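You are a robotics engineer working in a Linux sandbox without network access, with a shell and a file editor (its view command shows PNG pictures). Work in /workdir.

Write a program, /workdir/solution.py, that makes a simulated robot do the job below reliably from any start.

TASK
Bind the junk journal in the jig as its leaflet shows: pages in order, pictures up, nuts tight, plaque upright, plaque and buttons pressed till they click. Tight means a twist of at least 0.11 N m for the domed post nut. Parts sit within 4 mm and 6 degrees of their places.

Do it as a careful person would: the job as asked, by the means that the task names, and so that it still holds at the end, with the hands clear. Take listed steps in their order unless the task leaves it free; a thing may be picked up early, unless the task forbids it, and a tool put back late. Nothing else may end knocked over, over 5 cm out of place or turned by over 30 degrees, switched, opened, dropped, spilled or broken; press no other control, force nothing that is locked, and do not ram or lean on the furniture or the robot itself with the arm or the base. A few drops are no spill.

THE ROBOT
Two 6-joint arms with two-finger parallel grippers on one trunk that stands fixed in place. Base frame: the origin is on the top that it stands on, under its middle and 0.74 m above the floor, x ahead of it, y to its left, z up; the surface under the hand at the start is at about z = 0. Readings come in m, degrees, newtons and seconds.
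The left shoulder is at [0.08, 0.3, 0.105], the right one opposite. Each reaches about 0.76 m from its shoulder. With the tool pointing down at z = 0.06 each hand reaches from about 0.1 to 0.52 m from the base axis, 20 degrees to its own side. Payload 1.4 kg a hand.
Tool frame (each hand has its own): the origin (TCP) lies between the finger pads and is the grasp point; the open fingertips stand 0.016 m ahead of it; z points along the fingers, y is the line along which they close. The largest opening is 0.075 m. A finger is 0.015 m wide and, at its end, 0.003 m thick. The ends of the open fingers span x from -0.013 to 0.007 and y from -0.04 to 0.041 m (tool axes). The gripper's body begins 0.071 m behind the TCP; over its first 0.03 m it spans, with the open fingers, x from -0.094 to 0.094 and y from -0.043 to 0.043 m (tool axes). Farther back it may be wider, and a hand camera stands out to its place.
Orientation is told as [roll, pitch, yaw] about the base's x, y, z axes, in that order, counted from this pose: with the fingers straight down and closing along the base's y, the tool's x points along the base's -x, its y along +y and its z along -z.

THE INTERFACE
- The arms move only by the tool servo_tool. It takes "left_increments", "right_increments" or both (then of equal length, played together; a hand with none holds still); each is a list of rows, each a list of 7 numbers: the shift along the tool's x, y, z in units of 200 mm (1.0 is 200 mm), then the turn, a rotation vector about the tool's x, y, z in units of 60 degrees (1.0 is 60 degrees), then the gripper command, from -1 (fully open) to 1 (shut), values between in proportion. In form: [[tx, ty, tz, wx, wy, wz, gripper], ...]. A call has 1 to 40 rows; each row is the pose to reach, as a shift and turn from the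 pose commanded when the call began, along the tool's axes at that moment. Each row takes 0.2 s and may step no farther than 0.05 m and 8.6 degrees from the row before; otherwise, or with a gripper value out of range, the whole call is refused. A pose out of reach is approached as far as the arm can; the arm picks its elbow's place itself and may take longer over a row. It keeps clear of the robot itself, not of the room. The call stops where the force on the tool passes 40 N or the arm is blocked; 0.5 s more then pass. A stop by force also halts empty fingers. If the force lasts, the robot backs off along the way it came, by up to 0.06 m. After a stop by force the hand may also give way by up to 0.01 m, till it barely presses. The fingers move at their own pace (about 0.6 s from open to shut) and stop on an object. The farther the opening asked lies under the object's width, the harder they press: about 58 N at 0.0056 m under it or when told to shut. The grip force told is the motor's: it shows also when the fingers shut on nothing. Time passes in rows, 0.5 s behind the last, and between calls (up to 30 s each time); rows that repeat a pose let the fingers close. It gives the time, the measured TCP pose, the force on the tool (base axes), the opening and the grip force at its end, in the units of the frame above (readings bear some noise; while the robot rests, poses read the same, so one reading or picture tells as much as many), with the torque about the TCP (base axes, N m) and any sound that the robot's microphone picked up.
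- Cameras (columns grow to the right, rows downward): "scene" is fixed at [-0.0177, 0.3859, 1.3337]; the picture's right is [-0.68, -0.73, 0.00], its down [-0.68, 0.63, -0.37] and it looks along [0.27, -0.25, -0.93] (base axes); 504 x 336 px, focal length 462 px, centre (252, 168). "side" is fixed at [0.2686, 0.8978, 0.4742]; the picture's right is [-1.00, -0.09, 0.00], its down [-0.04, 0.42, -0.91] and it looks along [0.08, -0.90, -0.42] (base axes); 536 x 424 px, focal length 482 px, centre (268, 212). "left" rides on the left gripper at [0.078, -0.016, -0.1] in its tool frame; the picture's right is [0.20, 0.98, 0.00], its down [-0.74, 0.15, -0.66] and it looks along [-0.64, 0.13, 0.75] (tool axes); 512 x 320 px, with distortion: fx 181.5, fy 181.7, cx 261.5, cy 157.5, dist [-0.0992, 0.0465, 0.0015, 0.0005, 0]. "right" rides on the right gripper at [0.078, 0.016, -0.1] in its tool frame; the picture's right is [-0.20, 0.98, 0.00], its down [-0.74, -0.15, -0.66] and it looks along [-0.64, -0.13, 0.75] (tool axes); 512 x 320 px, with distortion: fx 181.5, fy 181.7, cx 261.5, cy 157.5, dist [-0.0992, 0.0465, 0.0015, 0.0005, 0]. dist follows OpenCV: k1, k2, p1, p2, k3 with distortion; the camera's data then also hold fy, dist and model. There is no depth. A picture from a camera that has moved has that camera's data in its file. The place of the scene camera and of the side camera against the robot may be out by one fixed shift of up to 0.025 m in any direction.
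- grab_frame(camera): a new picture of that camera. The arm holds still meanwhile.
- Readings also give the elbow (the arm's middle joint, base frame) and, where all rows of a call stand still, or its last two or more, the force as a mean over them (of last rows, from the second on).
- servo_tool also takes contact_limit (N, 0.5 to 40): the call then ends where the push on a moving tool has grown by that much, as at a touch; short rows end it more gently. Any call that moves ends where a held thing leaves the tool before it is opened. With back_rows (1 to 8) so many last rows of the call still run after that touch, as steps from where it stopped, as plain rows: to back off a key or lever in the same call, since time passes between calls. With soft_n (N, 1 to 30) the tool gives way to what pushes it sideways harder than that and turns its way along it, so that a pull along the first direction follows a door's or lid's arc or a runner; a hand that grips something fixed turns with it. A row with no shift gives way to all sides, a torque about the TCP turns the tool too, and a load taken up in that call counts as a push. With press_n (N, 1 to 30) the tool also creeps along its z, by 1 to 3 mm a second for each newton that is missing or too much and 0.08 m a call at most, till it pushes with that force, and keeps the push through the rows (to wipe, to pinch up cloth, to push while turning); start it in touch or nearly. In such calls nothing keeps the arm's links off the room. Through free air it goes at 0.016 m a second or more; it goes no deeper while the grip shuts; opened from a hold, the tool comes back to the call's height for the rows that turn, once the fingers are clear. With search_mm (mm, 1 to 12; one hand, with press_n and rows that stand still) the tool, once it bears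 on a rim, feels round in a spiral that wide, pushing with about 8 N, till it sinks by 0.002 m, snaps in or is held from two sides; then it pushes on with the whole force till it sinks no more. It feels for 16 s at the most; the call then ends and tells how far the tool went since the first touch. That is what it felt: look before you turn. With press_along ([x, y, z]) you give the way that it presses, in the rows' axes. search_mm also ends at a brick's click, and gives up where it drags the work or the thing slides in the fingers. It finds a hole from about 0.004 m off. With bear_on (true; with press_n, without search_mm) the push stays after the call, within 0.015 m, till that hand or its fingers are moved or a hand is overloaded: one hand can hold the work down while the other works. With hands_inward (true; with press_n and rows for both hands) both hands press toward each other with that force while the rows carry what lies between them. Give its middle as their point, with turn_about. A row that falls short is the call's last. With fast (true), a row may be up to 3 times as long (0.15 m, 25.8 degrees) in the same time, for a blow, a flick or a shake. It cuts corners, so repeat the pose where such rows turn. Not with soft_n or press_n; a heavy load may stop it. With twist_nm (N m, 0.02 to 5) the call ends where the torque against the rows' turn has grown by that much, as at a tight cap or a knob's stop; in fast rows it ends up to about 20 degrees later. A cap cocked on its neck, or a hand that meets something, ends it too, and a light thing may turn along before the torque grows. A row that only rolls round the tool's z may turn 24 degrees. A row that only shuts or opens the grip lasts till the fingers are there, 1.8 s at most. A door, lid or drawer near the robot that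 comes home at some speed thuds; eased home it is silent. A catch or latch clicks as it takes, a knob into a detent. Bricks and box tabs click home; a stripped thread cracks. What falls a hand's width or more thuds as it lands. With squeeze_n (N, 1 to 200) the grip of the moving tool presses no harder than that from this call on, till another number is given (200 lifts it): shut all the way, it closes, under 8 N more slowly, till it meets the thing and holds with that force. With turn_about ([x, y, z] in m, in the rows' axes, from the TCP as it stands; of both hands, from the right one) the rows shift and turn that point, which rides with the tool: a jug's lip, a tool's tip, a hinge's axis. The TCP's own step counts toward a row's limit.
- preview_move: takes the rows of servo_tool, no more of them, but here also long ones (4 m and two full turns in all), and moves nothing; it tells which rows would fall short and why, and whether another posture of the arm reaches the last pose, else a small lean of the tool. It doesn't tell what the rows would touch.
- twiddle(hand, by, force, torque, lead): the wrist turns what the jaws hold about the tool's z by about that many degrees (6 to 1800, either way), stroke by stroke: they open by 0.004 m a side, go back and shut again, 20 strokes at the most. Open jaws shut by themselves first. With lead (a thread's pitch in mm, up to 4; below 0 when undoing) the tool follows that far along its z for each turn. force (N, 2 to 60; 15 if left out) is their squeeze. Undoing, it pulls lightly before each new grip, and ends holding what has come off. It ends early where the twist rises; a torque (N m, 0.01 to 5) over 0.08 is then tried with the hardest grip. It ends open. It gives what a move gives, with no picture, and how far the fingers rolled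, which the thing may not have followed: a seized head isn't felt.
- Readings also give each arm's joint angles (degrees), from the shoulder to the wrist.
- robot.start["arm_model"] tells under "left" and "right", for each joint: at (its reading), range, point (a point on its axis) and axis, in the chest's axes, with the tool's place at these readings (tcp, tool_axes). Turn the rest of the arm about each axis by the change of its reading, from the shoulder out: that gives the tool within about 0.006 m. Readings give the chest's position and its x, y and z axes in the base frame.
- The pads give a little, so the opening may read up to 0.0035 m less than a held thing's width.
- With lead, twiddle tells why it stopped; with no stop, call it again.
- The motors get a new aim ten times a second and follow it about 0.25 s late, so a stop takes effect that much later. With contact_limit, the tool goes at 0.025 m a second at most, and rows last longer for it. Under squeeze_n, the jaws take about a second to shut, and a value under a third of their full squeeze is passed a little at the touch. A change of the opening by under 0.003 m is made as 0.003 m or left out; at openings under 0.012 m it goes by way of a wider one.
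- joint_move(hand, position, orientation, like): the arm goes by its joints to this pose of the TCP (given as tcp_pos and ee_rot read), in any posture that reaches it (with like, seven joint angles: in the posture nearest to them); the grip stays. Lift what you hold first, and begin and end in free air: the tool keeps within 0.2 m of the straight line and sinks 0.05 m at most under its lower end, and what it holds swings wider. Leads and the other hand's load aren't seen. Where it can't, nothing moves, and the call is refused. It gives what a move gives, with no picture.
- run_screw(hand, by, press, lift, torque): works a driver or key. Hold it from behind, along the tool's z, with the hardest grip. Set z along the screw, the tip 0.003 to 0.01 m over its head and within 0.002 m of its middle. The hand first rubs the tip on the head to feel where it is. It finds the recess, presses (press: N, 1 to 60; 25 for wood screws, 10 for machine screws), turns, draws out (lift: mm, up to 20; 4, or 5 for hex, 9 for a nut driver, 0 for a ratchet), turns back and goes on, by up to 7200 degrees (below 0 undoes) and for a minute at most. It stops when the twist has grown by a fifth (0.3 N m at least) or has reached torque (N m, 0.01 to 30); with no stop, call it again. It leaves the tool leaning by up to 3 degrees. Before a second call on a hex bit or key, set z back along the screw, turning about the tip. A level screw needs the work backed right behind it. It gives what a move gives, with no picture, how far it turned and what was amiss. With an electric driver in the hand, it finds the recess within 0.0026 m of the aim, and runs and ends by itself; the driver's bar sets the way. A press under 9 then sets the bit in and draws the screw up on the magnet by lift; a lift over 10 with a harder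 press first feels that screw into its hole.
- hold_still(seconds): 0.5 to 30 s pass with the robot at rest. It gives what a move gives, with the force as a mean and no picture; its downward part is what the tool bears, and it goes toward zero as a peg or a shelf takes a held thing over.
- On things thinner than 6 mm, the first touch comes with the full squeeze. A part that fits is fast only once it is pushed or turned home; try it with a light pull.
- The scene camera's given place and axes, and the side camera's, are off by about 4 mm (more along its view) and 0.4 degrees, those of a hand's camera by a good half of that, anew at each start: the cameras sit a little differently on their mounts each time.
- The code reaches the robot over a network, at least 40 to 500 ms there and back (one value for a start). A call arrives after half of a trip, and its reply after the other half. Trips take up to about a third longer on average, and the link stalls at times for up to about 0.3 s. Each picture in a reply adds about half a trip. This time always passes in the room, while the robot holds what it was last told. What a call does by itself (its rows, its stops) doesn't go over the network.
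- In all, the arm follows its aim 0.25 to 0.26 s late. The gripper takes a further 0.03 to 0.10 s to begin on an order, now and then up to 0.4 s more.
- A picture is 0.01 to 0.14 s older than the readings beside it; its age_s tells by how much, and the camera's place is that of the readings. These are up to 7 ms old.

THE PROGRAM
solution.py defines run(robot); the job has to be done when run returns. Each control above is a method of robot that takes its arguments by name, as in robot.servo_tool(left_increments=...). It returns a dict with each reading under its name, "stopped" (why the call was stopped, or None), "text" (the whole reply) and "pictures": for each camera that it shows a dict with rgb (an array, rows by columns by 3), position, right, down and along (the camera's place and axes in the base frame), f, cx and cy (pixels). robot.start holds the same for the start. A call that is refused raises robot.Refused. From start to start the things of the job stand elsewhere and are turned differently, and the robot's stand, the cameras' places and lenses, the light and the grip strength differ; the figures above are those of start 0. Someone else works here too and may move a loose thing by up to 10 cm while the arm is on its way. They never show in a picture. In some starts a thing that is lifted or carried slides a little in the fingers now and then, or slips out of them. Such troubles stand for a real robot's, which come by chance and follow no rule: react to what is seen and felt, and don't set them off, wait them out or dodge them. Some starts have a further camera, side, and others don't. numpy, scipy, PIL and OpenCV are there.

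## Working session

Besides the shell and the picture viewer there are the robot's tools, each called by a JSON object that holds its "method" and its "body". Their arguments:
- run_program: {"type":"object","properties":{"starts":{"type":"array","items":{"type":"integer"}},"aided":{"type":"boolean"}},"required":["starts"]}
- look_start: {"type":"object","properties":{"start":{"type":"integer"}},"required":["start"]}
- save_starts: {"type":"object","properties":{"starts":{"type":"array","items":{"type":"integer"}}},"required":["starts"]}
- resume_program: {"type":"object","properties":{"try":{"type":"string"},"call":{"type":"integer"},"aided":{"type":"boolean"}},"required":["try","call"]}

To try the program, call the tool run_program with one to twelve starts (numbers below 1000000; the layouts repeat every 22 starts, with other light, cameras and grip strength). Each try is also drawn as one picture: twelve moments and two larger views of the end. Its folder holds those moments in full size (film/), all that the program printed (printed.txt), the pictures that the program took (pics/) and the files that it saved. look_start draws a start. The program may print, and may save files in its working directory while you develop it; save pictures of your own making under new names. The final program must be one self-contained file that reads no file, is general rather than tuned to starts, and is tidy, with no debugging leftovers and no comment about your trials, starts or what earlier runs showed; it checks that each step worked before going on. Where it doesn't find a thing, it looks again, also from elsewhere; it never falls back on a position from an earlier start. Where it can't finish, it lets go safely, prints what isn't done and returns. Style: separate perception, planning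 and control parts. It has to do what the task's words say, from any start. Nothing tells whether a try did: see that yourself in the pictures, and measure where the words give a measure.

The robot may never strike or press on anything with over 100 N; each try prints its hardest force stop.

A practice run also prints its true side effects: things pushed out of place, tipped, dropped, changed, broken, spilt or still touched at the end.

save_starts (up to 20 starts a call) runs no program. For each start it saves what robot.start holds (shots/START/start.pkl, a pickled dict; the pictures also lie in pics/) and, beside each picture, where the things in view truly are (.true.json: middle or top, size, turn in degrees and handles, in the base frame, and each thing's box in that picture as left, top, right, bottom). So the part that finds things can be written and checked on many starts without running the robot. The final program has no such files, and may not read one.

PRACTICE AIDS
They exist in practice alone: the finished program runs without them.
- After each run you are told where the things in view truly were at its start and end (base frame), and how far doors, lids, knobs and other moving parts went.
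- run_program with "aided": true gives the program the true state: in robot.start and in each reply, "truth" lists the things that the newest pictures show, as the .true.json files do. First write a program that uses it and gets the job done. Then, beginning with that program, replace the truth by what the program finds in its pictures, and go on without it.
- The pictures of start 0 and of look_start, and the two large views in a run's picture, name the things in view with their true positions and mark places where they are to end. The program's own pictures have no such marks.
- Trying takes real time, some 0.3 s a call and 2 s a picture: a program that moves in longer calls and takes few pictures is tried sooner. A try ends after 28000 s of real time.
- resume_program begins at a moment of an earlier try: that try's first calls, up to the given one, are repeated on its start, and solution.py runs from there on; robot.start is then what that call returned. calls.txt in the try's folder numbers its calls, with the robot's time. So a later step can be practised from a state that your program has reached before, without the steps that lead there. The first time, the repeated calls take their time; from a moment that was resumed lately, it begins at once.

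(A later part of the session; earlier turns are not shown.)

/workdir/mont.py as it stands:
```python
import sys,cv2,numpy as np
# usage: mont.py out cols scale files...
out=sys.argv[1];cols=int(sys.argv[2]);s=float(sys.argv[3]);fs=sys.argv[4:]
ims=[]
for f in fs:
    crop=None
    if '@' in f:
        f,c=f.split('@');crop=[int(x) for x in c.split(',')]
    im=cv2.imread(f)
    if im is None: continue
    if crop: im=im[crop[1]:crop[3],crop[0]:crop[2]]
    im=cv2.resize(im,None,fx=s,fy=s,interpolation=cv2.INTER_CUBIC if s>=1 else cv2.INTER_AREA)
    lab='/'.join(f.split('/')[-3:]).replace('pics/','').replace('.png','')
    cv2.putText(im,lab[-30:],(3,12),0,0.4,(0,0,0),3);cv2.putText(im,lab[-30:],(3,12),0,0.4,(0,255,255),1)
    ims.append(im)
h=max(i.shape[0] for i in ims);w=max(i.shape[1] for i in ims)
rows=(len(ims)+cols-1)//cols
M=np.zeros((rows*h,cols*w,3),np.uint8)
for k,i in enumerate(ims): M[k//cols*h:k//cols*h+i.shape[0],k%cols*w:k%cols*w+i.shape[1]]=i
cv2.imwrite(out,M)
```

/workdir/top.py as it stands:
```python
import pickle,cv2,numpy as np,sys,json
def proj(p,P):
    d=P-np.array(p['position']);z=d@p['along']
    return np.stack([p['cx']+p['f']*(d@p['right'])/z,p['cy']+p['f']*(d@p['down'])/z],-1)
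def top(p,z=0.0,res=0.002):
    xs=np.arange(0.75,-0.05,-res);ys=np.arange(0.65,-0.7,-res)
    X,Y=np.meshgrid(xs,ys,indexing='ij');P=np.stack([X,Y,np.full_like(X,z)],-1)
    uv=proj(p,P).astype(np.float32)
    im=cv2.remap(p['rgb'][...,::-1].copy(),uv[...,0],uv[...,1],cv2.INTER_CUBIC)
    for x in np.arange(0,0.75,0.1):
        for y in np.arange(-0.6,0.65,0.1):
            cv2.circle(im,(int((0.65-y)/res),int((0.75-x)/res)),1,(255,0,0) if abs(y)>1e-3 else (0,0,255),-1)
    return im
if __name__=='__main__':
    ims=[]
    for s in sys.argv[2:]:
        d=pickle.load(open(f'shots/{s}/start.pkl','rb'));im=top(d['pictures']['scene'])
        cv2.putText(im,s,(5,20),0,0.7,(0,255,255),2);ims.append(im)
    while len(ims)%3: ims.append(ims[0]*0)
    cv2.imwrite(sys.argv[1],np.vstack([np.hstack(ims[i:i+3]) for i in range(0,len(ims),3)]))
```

View /workdir/v/a.png

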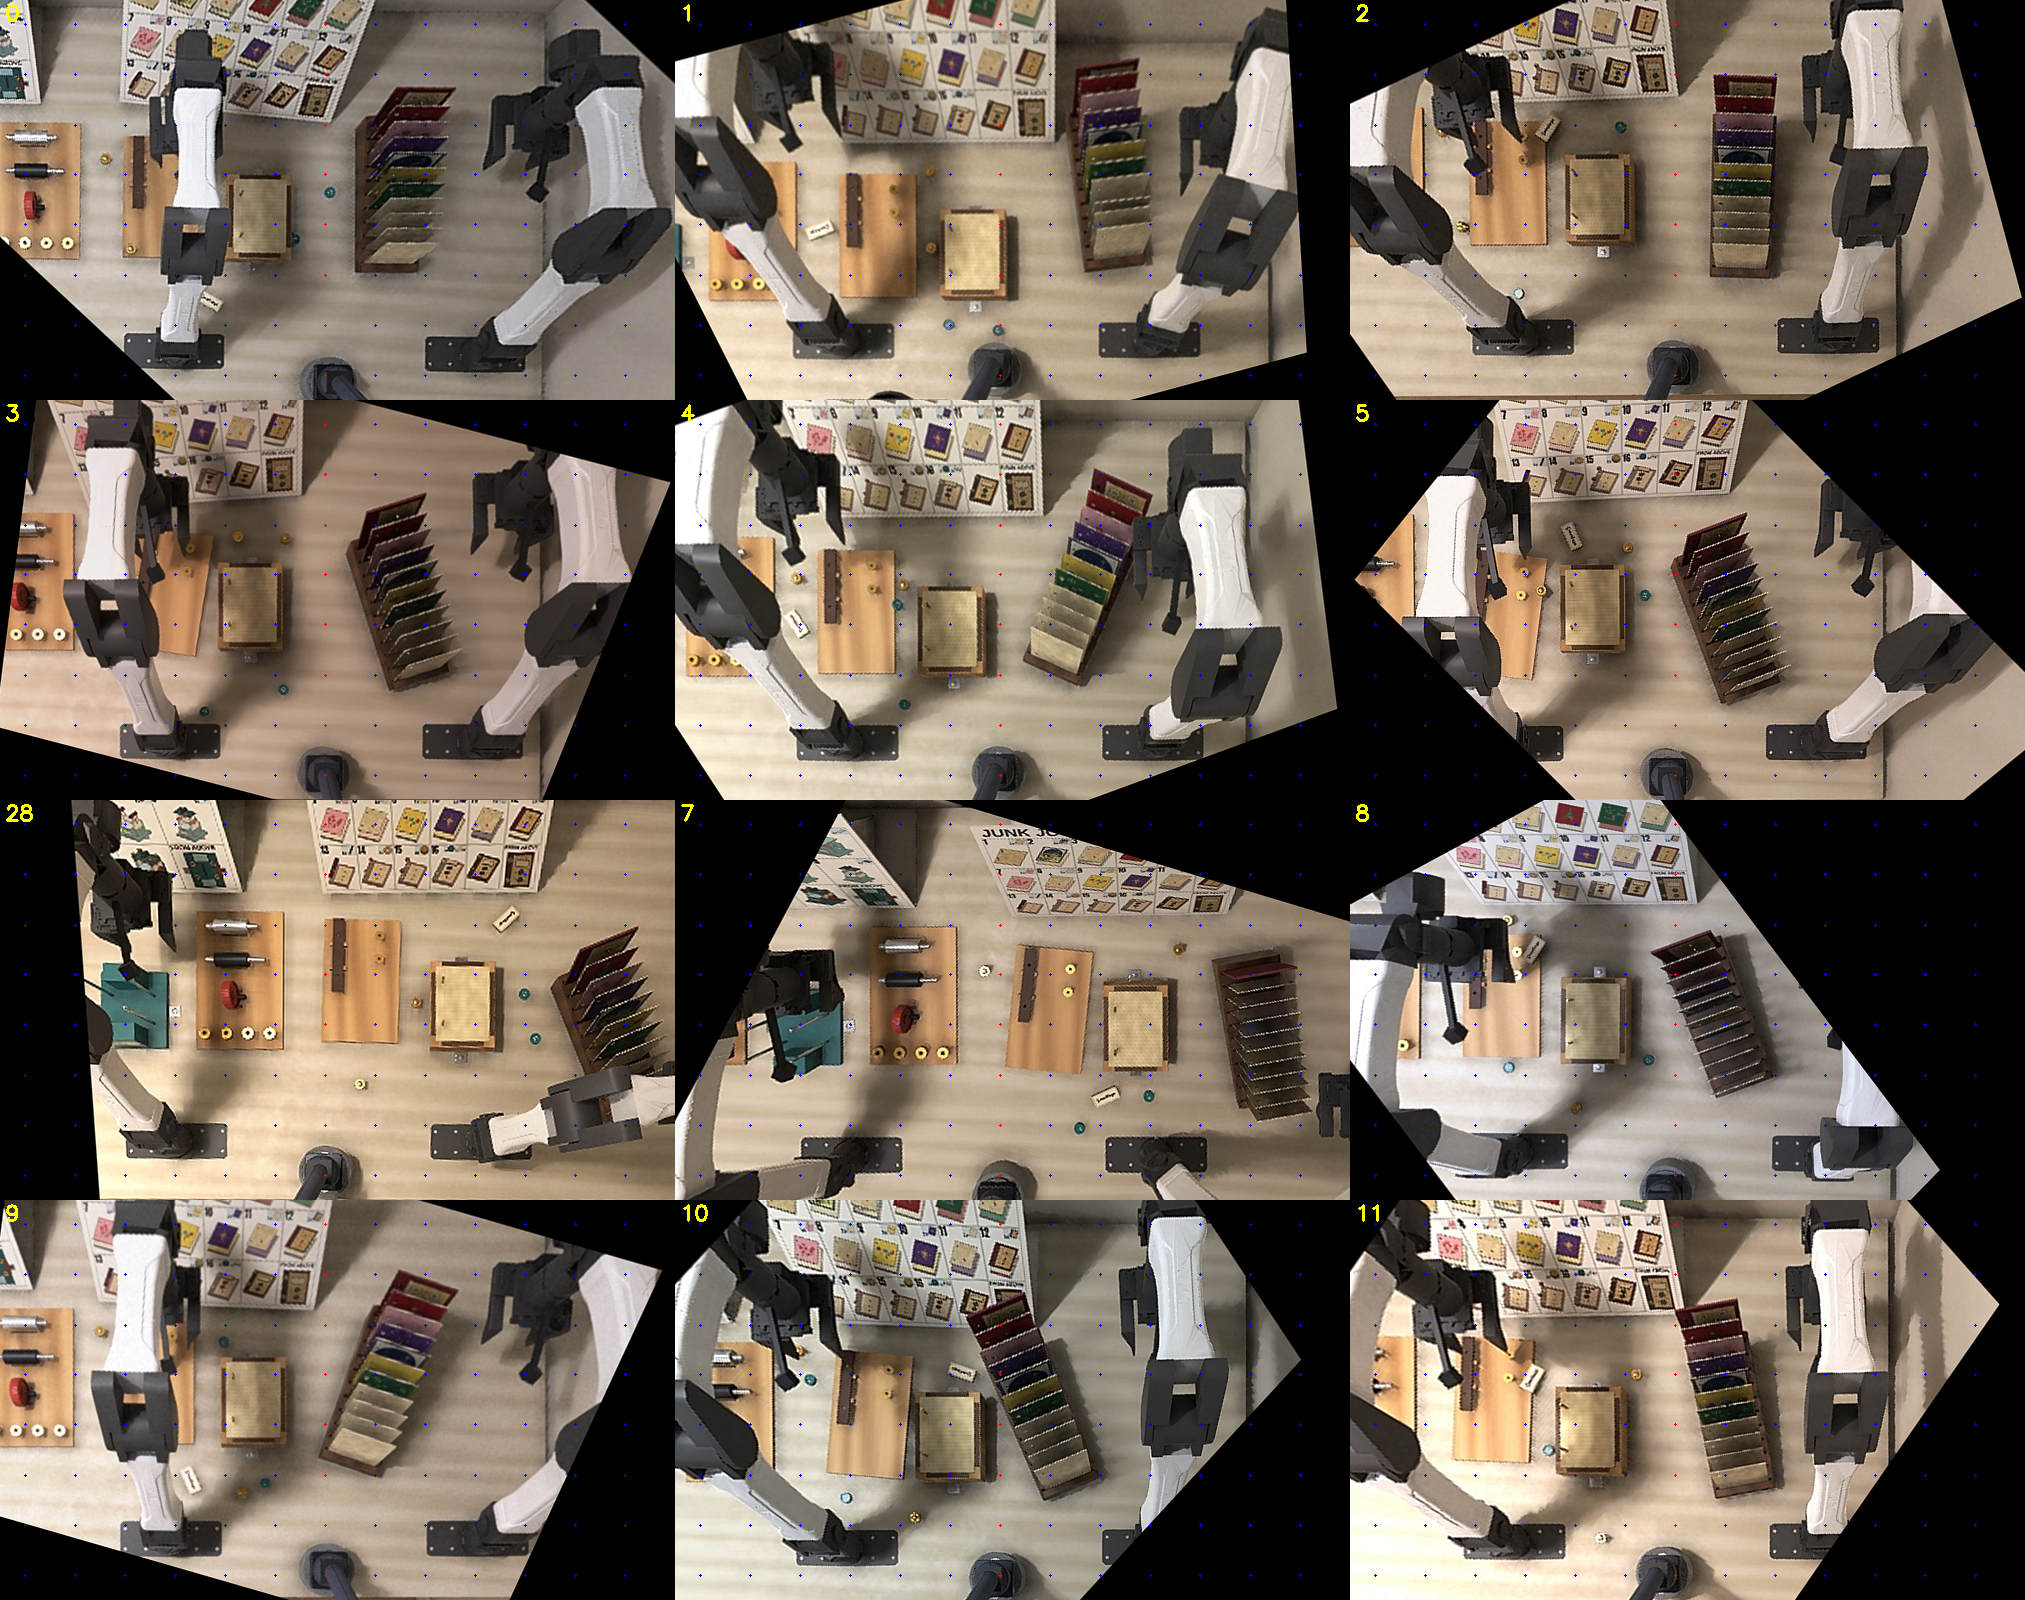

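View /workdir/v/b.png

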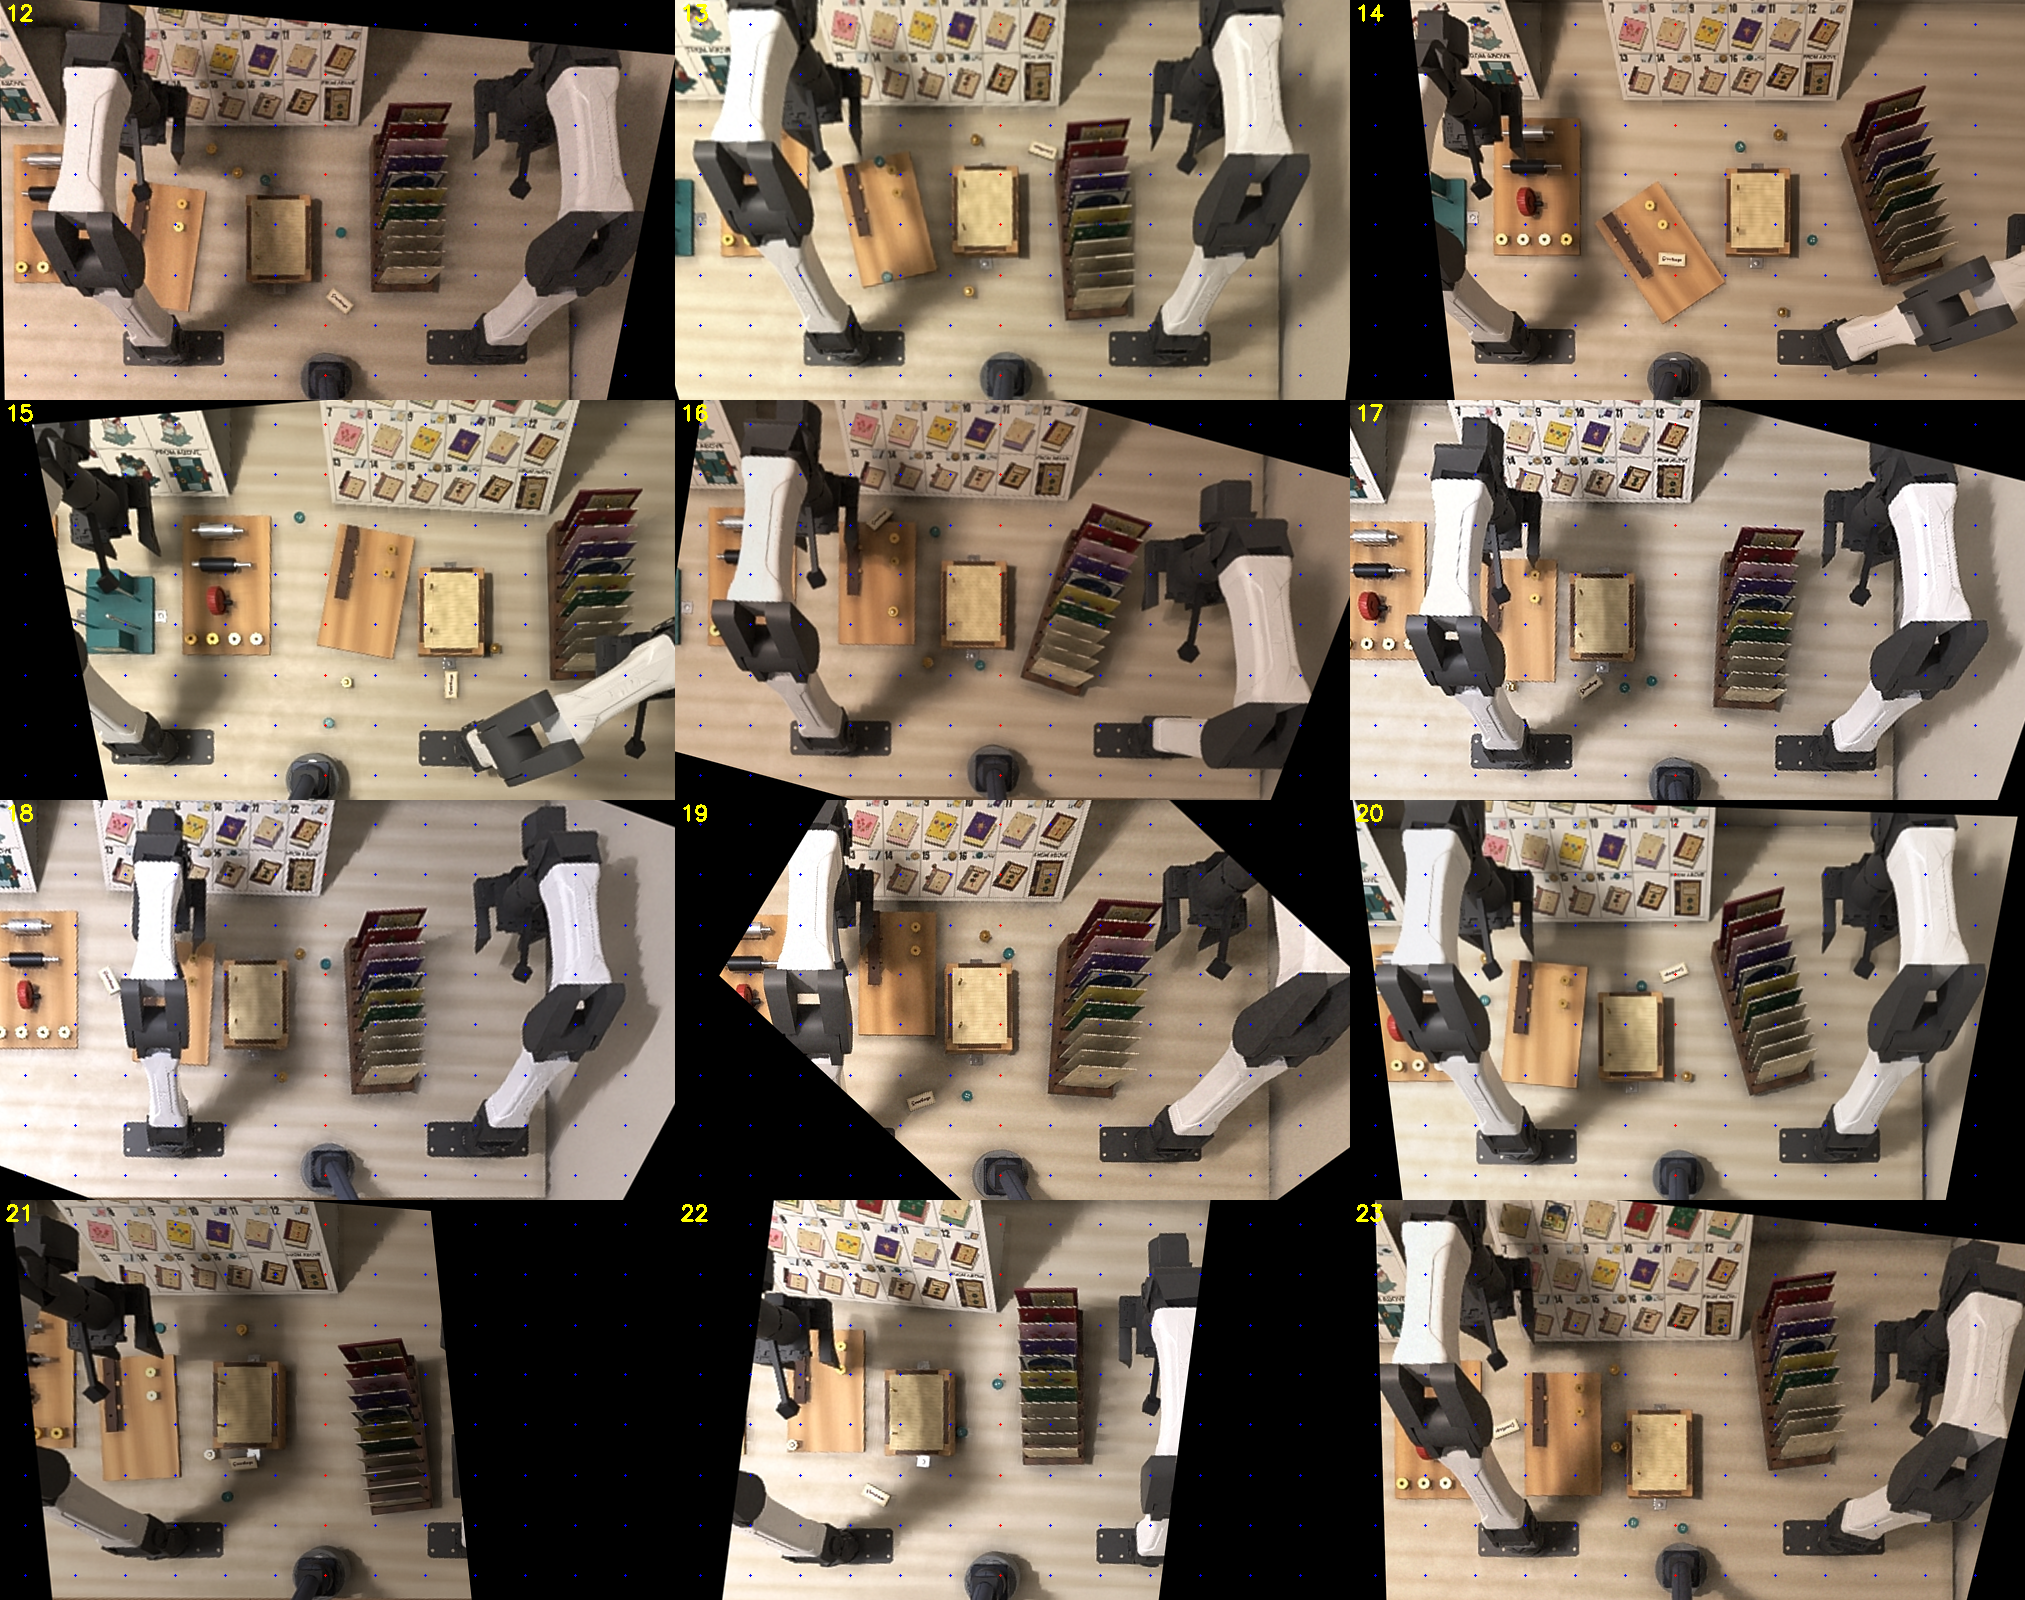

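```bash
cd /workdir
cat > lib0.py <<'E'
import numpy as np, pickle
from scipy.spatial.transform import Rotation as Rot
R0=np.diag([-1.,1,-1])
def rpy2R(rpy): return Rot.from_euler('xyz',rpy,degrees=True).as_matrix()@R0
def R2rpy(R): return Rot.from_matrix(R@R0.T).as_euler('xyz',degrees=True)
def rv(v): return Rot.from_rotvec(v).as_matrix()
def rot(ax,deg): return rv(np.array(ax,float)/np.linalg.norm(ax)*np.radians(deg))
class Arm:
    def __init__(s,start,side):
        m=start['arm_model'][side]; k=[0,1,3,4,5,6]
        s.at=np.array(m['at'])[k]; s.rng=np.array(m['range'])[k]
        s.pt=np.array(m['point'])[k]+start['chest position']; s.ax=np.array(m['axis'])[k]
        s.ax/=np.linalg.norm(s.ax,axis=1)[:,None]
        s.tcp=np.array(m['tcp'])+start['chest position']; s.R=Rot.from_matrix(np.array(m['tool_axes']).T).as_matrix()
    def fk(s,q,full=False):
        R=np.eye(3);t=np.zeros(3);P=[];A=[]
        for i in range(6):
            P.append(R@s.pt[i]+t);A.append(R@s.ax[i])
            Ri=rv(s.ax[i]*np.radians(q[i]-s.at[i]))
            t=t+R@(s.pt[i]-Ri@s.pt[i]);R=R@Ri
        if full: return R@s.tcp+t,R@s.R,np.array(P),np.array(A)
        return R@s.tcp+t,R@s.R
E
python3 -c "
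from lib0 import *
np.set_printoptions(precision=4,suppress=True)
for s in (0,7,15):
  d=pickle.load(open(f'shots/{s}/start.pkl','rb'))
  for side in ('left','right'):
    a=Arm(d,side)
    p,R,P,A=a.fk([0,0,90,0,90,0],True);print(s,side,p);print(R.T);print(np.hstack([P,A]))
    print(R2rpy(a.R),d[side+'_ee_rot'])
" | head -60
```

```text
0 left [0.5653 0.3001 0.3851]
[[-0.     -0.     -1.    ]
 [-0.0002  1.     -0.    ]
 [ 1.      0.0002 -0.    ]]
[[ 0.0601  0.3     0.0641  0.      0.     -1.    ]
 [ 0.0801  0.3     0.105  -0.0001  1.      0.    ]
 [ 0.0801  0.3     0.369  -0.0001  1.      0.    ]
 [ 0.3251  0.3     0.429  -0.0001  1.      0.    ]
 [ 0.3991  0.3     0.4686 -0.     -0.      1.    ]
 [ 0.4344  0.3     0.429  -1.     -0.0001  0.    ]]
[-0.4491  0.585   0.1381] [-0.4, 0.6, 0.1]
0 right [ 0.5654 -0.3     0.385 ]
[[-0.0002  0.0001 -1.    ]
 [-0.0001  1.      0.0001]
 [ 1.      0.0001 -0.0002]]
[[ 0.0601 -0.3     0.0641  0.      0.      1.    ]
 [ 0.0801 -0.3     0.105  -0.      1.      0.    ]
 [ 0.08   -0.3     0.369  -0.      1.     -0.    ]
 [ 0.3251 -0.2999  0.429  -0.      1.     -0.    ]
 [ 0.3992 -0.3     0.4686 -0.0002 -0.     -1.    ]
 [ 0.4344 -0.3     0.429   1.      0.0001 -0.0002]]
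[ 0.3373  0.8941 -0.1034] [0.3, 0.9, -0.1]
7 left [0.5652 0.2999 0.385 ]
[[-0.0001  0.0001 -1.    ]
 [ 0.      1.      0.0001]
 [ 1.     -0.     -0.0001]]
[[ 0.0599  0.3     0.0642  0.      0.     -1.    ]
 [ 0.0799  0.3     0.1051  0.      1.      0.    ]
 [ 0.0799  0.3     0.3691  0.      1.     -0.    ]
 [ 0.3249  0.3     0.4291  0.      1.     -0.    ]
 [ 0.399   0.2999  0.4685  0.0001 -0.      1.    ]
 [ 0.4342  0.3     0.4291 -1.      0.      0.0001]]
[-0.4869  0.4213  0.0441] [-0.5, 0.4, 0.0]
7 right [ 0.5652 -0.3001  0.3851]
[[-0.0001  0.0001 -1.    ]
 [-0.      1.      0.0001]
 [ 1.      0.     -0.0001]]
[[ 0.0599 -0.3     0.0642  0.      0.      1.    ]
 [ 0.0799 -0.2999  0.1051  0.      1.      0.    ]
 [ 0.0799 -0.2999  0.3691  0.      1.      0.    ]
 [ 0.3249 -0.3     0.4291  0.      1.      0.    ]
 [ 0.3989 -0.3     0.4687 -0.0001 -0.     -1.    ]
 [ 0.4341 -0.3     0.4291  1.      0.     -0.0001]]
[-1.3685 -1.0129 -0.1197] [-1.4, -1.0, -0.1]
15 left [0.5651 0.3    0.3851]
[[ 0.0002  0.     -1.    ]
 [ 0.0001  1.      0.    ]
 [ 1.     -0.0001  0.0002]]
[[ 0.0599  0.3     0.0641  0.      0.     -1.    ]
 [ 0.0799  0.3     0.105   0.0001  1.      0.    ]
 [ 0.0799  0.3     0.369   0.0001  1.      0.    ]
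 [ 0.3248  0.2999  0.4291  0.0001  1.      0.    ]
 [ 0.3989  0.3     0.4687 -0.0002 -0.      1.    ]
 [ 0.4341  0.2999  0.4291 -1.      0.0001 -0.0002]]
[-0.5444  0.3838 -0.0161] [-0.5, 0.4, 0.0]
15 right [ 0.5652 -0.3     0.3851]
[[ 0. -0. -1.]
 [ 0.  1. -0.]
 [ 1. -0.  0.]]
[[ 0.0599 -0.3     0.0641  0.      0.      1.    ]
```

```bash
cd /workdir; cat > lib0.py <<'E'
import numpy as np, pickle, cv2, time
from scipy.spatial.transform import Rotation as Rot
np.set_printoptions(precision=4,suppress=True,linewidth=160)
R0=np.diag([-1.,1,-1])
X,Y,Z=np.eye(3)
def rpy2R(rpy): return Rot.from_euler('xyz',rpy,degrees=True).as_matrix()@R0
def R2rpy(R): return Rot.from_matrix(R@R0.T).as_euler('xyz',degrees=True)
def rv(v): return Rot.from_rotvec(v).as_matrix()
def vr(R): return Rot.from_matrix(R).as_rotvec()
def rot(ax,deg): return rv(np.array(ax,float)/np.linalg.norm(ax)*np.radians(deg))
def unit(v): v=np.array(v,float); return v/np.linalg.norm(v)
def frame(z,y):
    z=unit(z);y=unit(np.array(y,float)-np.dot(y,z)*z);return np.stack([np.cross(y,z),y,z],1)
RH=np.array([[0,0,1.],[0,1,0],[-1,0,0]])
SG={'left':-1,'right':1}
LIM=np.array([[-148,173],[-88,118],[2,175],[-88,88],[2,178],[-118,118]],float)
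L1=.264;L2=np.hypot(.245,.06);A2=np.degrees(np.arctan2(.06,.245))
def fk(side,q,full=False):
    s=SG[side];R1=rot(Z,s*q[0]);p=np.array([.06,-.3*s,.105])+R1@[.02,0,0];P=[p]
    R=R1@rot(Y,q[1]);p=p+R@[0,0,L1];P.append(p)
    R=R@rot(Y,q[2]-90);p=p+R@[.245,0,.06];P.append(p)
    R=R@rot(Y,q[3]);p=p+R@[.074,0,0];P.append(p)
    R=R@rot(Z,-s*(q[4]-90))@rot(X,s*q[5])@RH
    p=p+R@[.044,0,.1662]
    return (p,R,np.array(P)) if full else (p,R)
def ik(side,p,R):
    s=SG[side];W=p-R@[.044,0,.1662]-[.06,-.3*s,.105]
    a=np.degrees(np.arctan2(W[1],W[0]));M=rot(Z,-a)@R@RH.T
    pit,yw,rl=Rot.from_matrix(M).as_euler('YZX',degrees=True)
    r=np.hypot(W[0],W[1])-.02-.074*np.cos(np.radians(pit));h=W[2]+.074*np.sin(np.radians(pit))
    D=np.hypot(r,h);c=(D*D-L1*L1-L2*L2)/(2*L1*L2)
    if abs(c)>1: return None
    b=np.arccos(c);q2=np.degrees(np.arctan2(r,h)-np.arctan2(L2*np.sin(b),L1+L2*np.cos(b)))
    q3=np.degrees(b)+A2
    q4=(pit-q2-q3+90+180)%360-180
    return np.array([s*a,q2,q3,q4,90-s*yw,s*rl])
def margin(q): return -99 if q is None else float(np.min(np.minimum(q-LIM[:,0],LIM[:,1]-q)))
CAM={'left':(np.array([.078,-.016,-.1]),np.array([[.2,.98,0],[-.74,.15,-.66],[-.64,.13,.75]]).T),
     'right':(np.array([.078,.016,-.1]),np.array([[-.2,.98,0],[-.74,-.15,-.66],[-.64,-.13,.75]]).T)}
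class Bot:
    def __init__(s,robot):
        s.r=robot;s.st=robot.start;s.g={'left':-1,'right':-1};s.log=[];s.n=0
    def pose(s,h): return np.array(s.st[h+'_tcp_pos']),rpy2R(s.st[h+'_ee_rot'])
    def q(s,h): return np.array(s.st[h+'_joint angles'])[[0,1,3,4,5,6]]
    def rows(s,h,rows,**kw):
        s.st=s.r.servo_tool(**{h+'_increments':[[float(x) for x in r] for r in rows]},**kw)
        if s.st['stopped']: print('STOP',h,s.st['stopped'])
        return s.st
    def path(s,h,poses,**kw):
        p0,Rr=s.pose(h)
        rows=[list(Rr.T@(p-p0)/.2)+list(np.degrees(vr(Rr.T@R))/60)+[s.g[h]] for p,R in poses]
        return s.rows(h,rows,**kw)
    def line(s,h,p,R=None,step=.03,ang=7,**kw):
        p0,Rr=s.pose(h);R=Rr if R is None else R;p=np.array(p,float)
        w=vr(Rr.T@R);n=int(min(40,max(1,np.ceil(np.linalg.norm(p-p0)/step),np.ceil(np.degrees(np.linalg.norm(w))/ang))))
        return s.path(h,[(p0+(p-p0)*t,Rr@rv(w*t)) for t in np.arange(1,n+1)/n],**kw)
    def jline(s,h,p,R):
        q0=s.q(h);q1=ik(h,np.array(p,float),R);assert margin(q1)>0,q1
        n=2
        while 1:
            P=[fk(h,q0+(q1-q0)*t) for t in np.arange(n+1)/n]
            if all(np.linalg.norm(a[0]-b[0])<.04 and np.linalg.norm(vr(a[1].T@b[1]))<np.radians(7.5) for a,b in zip(P,P[1:])):break
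            n+=1
        for i in range(1,n+1,36): s.path(h,P[i:i+36])
    def grip(s,h,w,**kw):
        s.g[h]=float(np.clip(1-2*w/.075,-1,1));return s.rows(h,[[0]*6+[s.g[h]]]*2,**kw)
    def pic(s,c,tag=''):
        d=s.r.grab_frame(camera=c);p=d['pictures'][c]
        s.log.append(dict(cam=c,tag=tag,pic=p,st={k:v for k,v in {**s.st,**d}.items() if k not in('pictures','text')}))
        cv2.imwrite(f'my{s.n:03d}_{c}_{tag}.png',p['rgb'][...,::-1]);s.n+=1
        return p
    def save(s): pickle.dump(s.log,open('log.pkl','wb'))
    def show(s,h,tag=''):
        print(tag,h,s.st[h+'_tcp_pos'],s.st[h+'_ee_rot'],'F',s.st[h+'_wrist_force'],'T',s.st[h+'_wrist_torque'],'o',s.st[h+'_opening'],s.st[h+'_gripper_force'],'q',s.q(h),'t',s.st['time_s'])
def campose(h,c,target,up):
    """tool pose that puts the camera at c looking at target, picture-down toward `up`"""
    z=unit(np.array(target)-c);y=unit(np.array(up,float)-np.dot(up,z)*z);Rc=np.stack([np.cross(y,z),y,z],1)
    t,Rt=CAM[h];Rt=Rot.from_matrix(Rt).as_matrix();R=Rc@Rt.T
    return np.array(c)-R@t,R
E
cat > solution.py <<'E'
import sys,os;sys.path.insert(0,'/workdir')
from lib0 import *
def run(robot):
    print(os.getcwd(), [a for a in dir(robot) if not a.startswith('_')])
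    b=Bot(robot);t=time.time()
    p,R=b.pose('left')
    b.line('left',[.38,.3,.2]);b.show('left');print(b.st['text'],list(b.st),list(b.st['pictures']))
    b.line('left',[.36,.13,.17],R0);b.show('left');b.pic('left','jig')
    b.line('left',[.33,.13,.12],rpy2R([0,15,0]));b.show('left');b.pic('left','jig2')
    b.line('left',[.42,.36,.10],rpy2R([0,15,0]));b.show('left');b.pic('left','tray')
    b.line('left',[.40,.30,.2],rpy2R([0,0,0]))
    for y in (.32,.2,.08):
        b.line('left',[.50,y,.06],rpy2R([0,-35,0]));b.show('left');b.pic('left','leaf')
    for y in (.08,.2,.32):
        b.line('left',[.56,y,.16],rpy2R([0,-35,0]));b.show('left');b.pic('left','leaf')
    b.line('left',[.36,.35,.2],R0)
    b.line('right',[.3,-.3,.25],R0)
    b.line('right',[.25,-.12,.23],R0);b.show('right');b.pic('right','rack')
    b.line('right',[.19,-.12,.13],R0);b.show('right');b.pic('right','rack')
    b.pic('scene');b.pic('side');b.save();print(time.time()-t)
E
python3 -c "
from lib0 import *
for s in (0,7):
  d=pickle.load(open(f'shots/{s}/start.pkl','rb'))
  for h in ('left','right'):
    q=np.array(d['arm_model'][h]['at'])[[0,1,3,4,5,6]];p,R=fk(h,q);print(p,d[h+'_tcp_pos'],R2rpy(R),ik(h,p,R)-q)
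    P=d['pictures'][h];print(R.T@(P['position']-p),(R.T@np.stack([P['right'],P['down'],P['along']],1)).T.ravel())
for y in (.32,.08):print(ik('left',np.array([.5,y,.06]),rpy2R([0,-35,0])))
print(ik('right',np.array([.19,-.12,.13]),R0))
"
```

```text
[0.3961 0.2954 0.1211] [0.3961, 0.2958, 0.121] [-0.4539  0.5848  0.13  ] [-0.  0.  0. -0.  0. -0.]
[ 0.0777 -0.0156 -0.1003] [ 0.2025  0.9793  0.0001 -0.7387  0.1528 -0.6565 -0.6428  0.1328  0.7543]
[ 0.3974 -0.2959  0.1245] [0.3973, -0.2958, 0.1246] [ 0.3315  0.8832 -0.1001] [-0. -0.  0.  0. -0. -0.]
[ 0.0786  0.0164 -0.1   ] [-0.2032  0.9791  0.     -0.7388 -0.1533 -0.6563 -0.6426 -0.1334  0.7544]
[0.3965 0.2954 0.1209] [0.3965, 0.2952, 0.1209] [-0.4862  0.4145  0.05  ] [ 0. -0.  0. -0.  0.  0.]
[ 0.0784 -0.0152 -0.1004] [ 0.2032  0.9791 -0.0003 -0.7389  0.1531 -0.6562 -0.6424  0.1336  0.7546]
[ 0.1914 -0.6258  0.1308] [0.1915, -0.6257, 0.1309] [-1.3741 -1.0128 -0.1143] [ 0. -0.  0.  0.  0.  0.]
[ 0.0786  0.0161 -0.1   ] [-0.2028  0.9792 -0.0002 -0.7389 -0.1531 -0.6564 -0.6427 -0.133   0.7545]
[ -3.0071  17.1974 103.9019  23.9377  88.2757  -2.4641]
[ 30.0219  30.4292  84.296   34.0479 106.6771  25.3308]
[ 45.971   -4.7539 108.0358  76.7181  90.      45.971 ]
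```

{"method": "run_program", "body": {"starts": [0], "aided": true}}

```text
start 0: the program ran to its end; ended at 26 s after 28 calls; force stops 0; side effects: jj page1 is still touched; jj page4 is still touched; picture: runs/004_start0/film.png
truly, at the start (base frame, m): blue card page middle [0.396, -0.116, 0.098], turned -90.0 degrees; ledger page middle [0.243, -0.117, 0.074], turned -90.0 degrees; red card page middle [0.472, -0.116, 0.11], turned -90.0 degrees; green card page middle [0.345, -0.116, 0.09], turned -90.0 degrees; ledger page middle [0.268, -0.117, 0.078], turned -90.0 degrees; pink card page middle [0.447, -0.116, 0.106], turned -90.0 degrees; ledger page middle [0.294, -0.117, 0.082], turned -90.0 degrees; yellow card page middle [0.37, -0.116, 0.094], turned -90.0 degrees; purple card page middle [0.421, -0.116, 0.102], turned -90.0 degrees; ledger page middle [0.319, -0.117, 0.086], turned -90.0 degrees; front cover middle [0.496, -0.115, 0.117], turned -90.0 degrees; spine strip middle [0.41, 0.375, 0.018], turned -90.0 degrees; brass washer middle [0.45, 0.295, 0.018], turned 90.0 degrees; brass washer middle [0.405, 0.295, 0.018], turned 90.0 degrees; domed post nut middle [0.438, 0.44, 0.009], turned 126.0 degrees; snap button middle [0.284, 0.063, 0.004], turned -160.0 degrees
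truly, at the end (base frame, m): blue card page middle [0.37, -0.102, 0.098], turned -109.0 degrees; ledger page middle [0.212, -0.052, 0.074], turned -109.0 degrees; red card page middle [0.442, -0.127, 0.11], turned -109.0 degrees; green card page middle [0.322, -0.085, 0.09], turned -109.0 degrees; ledger page middle [0.238, -0.048, 0.079], turned -109.0 degrees; pink card page middle [0.418, -0.119, 0.106], turned -109.0 degrees; ledger page middle [0.274, -0.069, 0.082], turned -109.0 degrees; yellow card page middle [0.346, -0.093, 0.094], turned -109.0 degrees; purple card page middle [0.394, -0.11, 0.102], turned -109.0 degrees; ledger page middle [0.298, -0.077, 0.086], turned -109.0 degrees; front cover middle [0.465, -0.136, 0.117], turned -109.0 degrees; spine strip middle [0.41, 0.375, 0.018], turned -90.0 degrees; brass washer middle [0.45, 0.295, 0.018], turned 90.0 degrees; brass washer middle [0.405, 0.295, 0.018], turned 90.0 degrees; domed post nut middle [0.438, 0.44, 0.009], turned 126.0 degrees; snap button middle [0.284, 0.063, 0.004], turned -160.0 degrees
 [0.4, 0.5, 0.2]
right_wrist_torque: [-0.01, 0.0, 0.01]
right_opening: 0.0749
right_gripper_force: 0.1
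right_joint angles: [0.5, 25.5, 0.0, 73.5, 81.8, 89.6, 0.6]
right_elbow: [0.194, -0.2989, 0.3431]
left joints allow a turn about the tool's z of: [120.0, -120.0]
chest position: [0.0001, 0.0, 0.105]
chest axes: [[1.0, 0.0, 0.0], [0.0, 1.0, 0.0], [0.0, 0.0, 1.0]] ['stopped', 'text', 'time_s', 'left_tcp_pos', 'left_ee_rot', 'left_wrist_force', 'left_wrist_torque', 'left_opening', 'left_gripper_force', 'left_joint angles', 'left_elbow', 'left hand out of reach, approached as far as the arm can', 'right_tcp_pos', 'right_ee_rot', 'right_wrist_force', 'right_wrist_torque', 'right_opening', 'right_gripper_force', 'right_joint angles', 'right_elbow', "left joints allow a turn about the tool's z of", 'chest position', 'chest axes', 'truth', 'pictures'] []
 left [0.3802, 0.2338, 0.1602] [-0.7, -0.4, -0.1] F [5.0, -0.4, 1.3] T [-0.03, -0.07, -0.06] o 0.0749 0.0 q [10.  22.5 69.4 87.6 89.4  9.9] t 2.4
 left [0.368, 0.2158, 0.1531] [-0.3, 1.8, -0.3] F [2.4, 0.5, 1.3] T [0.04, -0.02, -0.02] o 0.0749 0.0 q [13.2 22.3 71.7 87.6 89.3 12.9] t 3.8
 left [0.3754, 0.2452, 0.141] [-0.1, 4.1, 0.1] F [-0.3, -0.4, 0.9] T [0.06, -0.01, 0.06] o 0.0749 0.0 q [ 8.3 24.7 71.6 87.7 89.3  8.5] t 5.2
 left [0.5009, 0.3183, 0.0555] [-0.1, -34.1, 0.2] F [5.6, 0.1, 0.7] T [-0.01, 0.04, 0.03] o 0.0749 0.1 q [ -2.7  18.3 103.1  24.6  88.5  -2.1] t 8.4
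 left [0.4978, 0.2025, 0.065] [-0.6, -36.0, -0.3] F [-5.0, 2.0, -2.3] T [-0.04, -0.07, -0.08] o 0.0749 0.1 q [ 14.3  18.2 101.7  24.8  97.6  11.4] t 10.2
 left [0.5016, 0.0822, 0.0599] [-0.1, -35.2, 0.1] F [-4.2, 3.2, -1.8] T [-0.08, 0.01, -0.09] o 0.0749 0.1 q [ 29.7  30.2  84.7  33.5 106.6  25.1] t 12.1
 left [0.5597, 0.0811, 0.1606] [0.3, -35.0, 0.5] F [-2.9, 1.1, -1.1] T [0.01, -0.04, 0.01] o 0.0749 0.1 q [ 26.6  54.8  18.6  74.8 105.4  22.8] t 14.1
 left [0.5638, 0.1974, 0.1484] [0.7, -33.5, -0.1] F [6.3, -1.9, 1.3] T [-0.02, 0.09, 0.07] o 0.0749 0.0 q [13.1 35.7 55.6 56.  97.8 10.9] t 15.9
 left [0.5607, 0.3184, 0.1608] [-0.7, -35.1, 0.0] F [0.2, 0.1, 0.8] T [-0.02, 0.0, 0.06] o 0.0749 0.0 q [-2.7 30.  62.6 52.5 87.7 -2.2] t 17.8
 right [0.356, -0.2823, 0.1676] [0.2, 0.2, -0.1] F [6.2, -0.8, 2.0] T [0.05, -0.07, 0.05] o 0.0749 0.0 q [ 2.8 16.3 76.2 87.7 89.7  2.9] t 22.2
 right [0.1991, -0.1323, 0.141] [-1.7, -3.5, -0.7] F [2.5, -3.0, 4.1] T [0.02, -0.05, -0.04] o 0.0749 0.0 q [ 44.9  -6.4 106.5  78.7  93.7  45.6] t 24.8
21.89559578895569
```

```bash
cd /workdir; ls runs/004_start0 runs/004_start0/pics; head -20 runs/004_start0/printed.txt | cut -c1-300; grep -i reach runs/004_start0/printed.txt | head -3 | cut -c1-300; head -5 runs/004_start0/calls.txt | cut -c1-300; cd runs/004_start0; python3 - <<'E'
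import cv2,glob,numpy as np
ims=[cv2.resize(cv2.imread(f)[::-1,::-1],None,fx=2,fy=2,interpolation=cv2.INTER_CUBIC) for f in sorted(glob.glob('my*leaf.png'))]
cv2.imwrite('/workdir/v/a.png',np.vstack([np.hstack([ims[0],ims[2]]),np.hstack([ims[5],ims[3]])]))
ims=[cv2.resize(cv2.imread(f)[::-1,::-1],None,fx=2,fy=2,interpolation=cv2.INTER_CUBIC) for f in sorted(glob.glob('my00[02]*.png'))]
cv2.imwrite('/workdir/v/b.png',np.hstack(ims))
E
```

```text
runs/004_start0:
calls.txt
film
film.png
log.pkl
my000_left_jig.png
my001_left_jig2.png
my002_left_tray.png
my003_left_leaf.png
my004_left_leaf.png
my005_left_leaf.png
my006_left_leaf.png
my007_left_leaf.png
my008_left_leaf.png
my009_right_rack.png
my010_right_rack.png
my011_scene_.png
my012_side_.png
pics
printed.txt
solution.py

runs/004_start0/pics:
000_left.json
000_left.png
000_right.json
000_right.png
000_scene.json
000_scene.png
000_side.json
000_side.png
003_left.json
003_left.png
005_left.json
005_left.png
008_left.json
008_left.png
011_left.json
011_left.png
013_left.json
013_left.png
016_left.json
016_left.png
018_left.json
018_left.png
021_left.json
021_left.png
023_left.json
023_left.png
028_right.json
028_right.png
030_right.json
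030_right.png
031_scene.json
031_scene.png
032_side.json
032_side.png
/workdir/runs/004_start0 ['Refused', 'start']
 left [0.3887, 0.2961, 0.1479] [-0.4, 1.5, 0.2] F [-1.1, -0.8, -2.9] T [0.0, 0.0, 0.0] o 0.0749 0.1 q [ 0.4 24.7 69.4 87.4 89.5  0.6] t 1.0
time_s: 1.0
left_tcp_pos: [0.3887, 0.2961, 0.1479]
left_ee_rot: [-0.4, 1.5, 0.2]
left_wrist_force: [-1.1, -0.8, -2.9]
left_wrist_torque: [0.0, 0.0, 0.0]
left_opening: 0.0749
left_gripper_force: 0.1
left_joint angles: [0.4, 24.7, 0.0, 69.4, 87.4, 89.5, 0.6]
left_elbow: [0.1901, 0.2991, 0.3448]
left hand out of reach, approached as far as the arm can: row 2 (row 2: joint 4 at its end (1 is at the shoulder); short by 0.019 m and 0.0 degrees)
right_tcp_pos: [0.3973, -0.2955, 0.1246]
right_ee_rot: [0.3, 0.9, -0.1]
right_wrist_force: [0.4, 0.5, 0.2]
right_wrist_torque: [-0.01, 0.0, 0.01]
right_opening: 0.0749
right_gripper_force: 0.1
right_joint angles: [0.5, 25.5, 0.0, 73.5, 81.8, 89.6, 0.6]
right_elbow: [0.194, -0.2989, 0.3431]
left hand out of reach, approached as far as the arm can: row 2 (row 2: joint 4 at its end (1 is at the shoulder); short by 0.019 m and 0.0 degrees)
chest axes: [[1.0, 0.0, 0.0], [0.0, 1.0, 0.0], [0.0, 0.0, 1.0]] ['stopped', 'text', 'time_s', 'left_tcp_pos', 'left_ee_rot', 'left_wrist_force', 'left_wrist_torque', 'left_opening', 'left_gripper_force', 'left_joint angles', 'left_elbow', 'left hand out of reach, approached as far as the arm can', '
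1 1.0 s servo_tool
2 2.4 s servo_tool
3 2.6 s grab_frame
4 3.8 s servo_tool
5 4.0 s grab_frame
```

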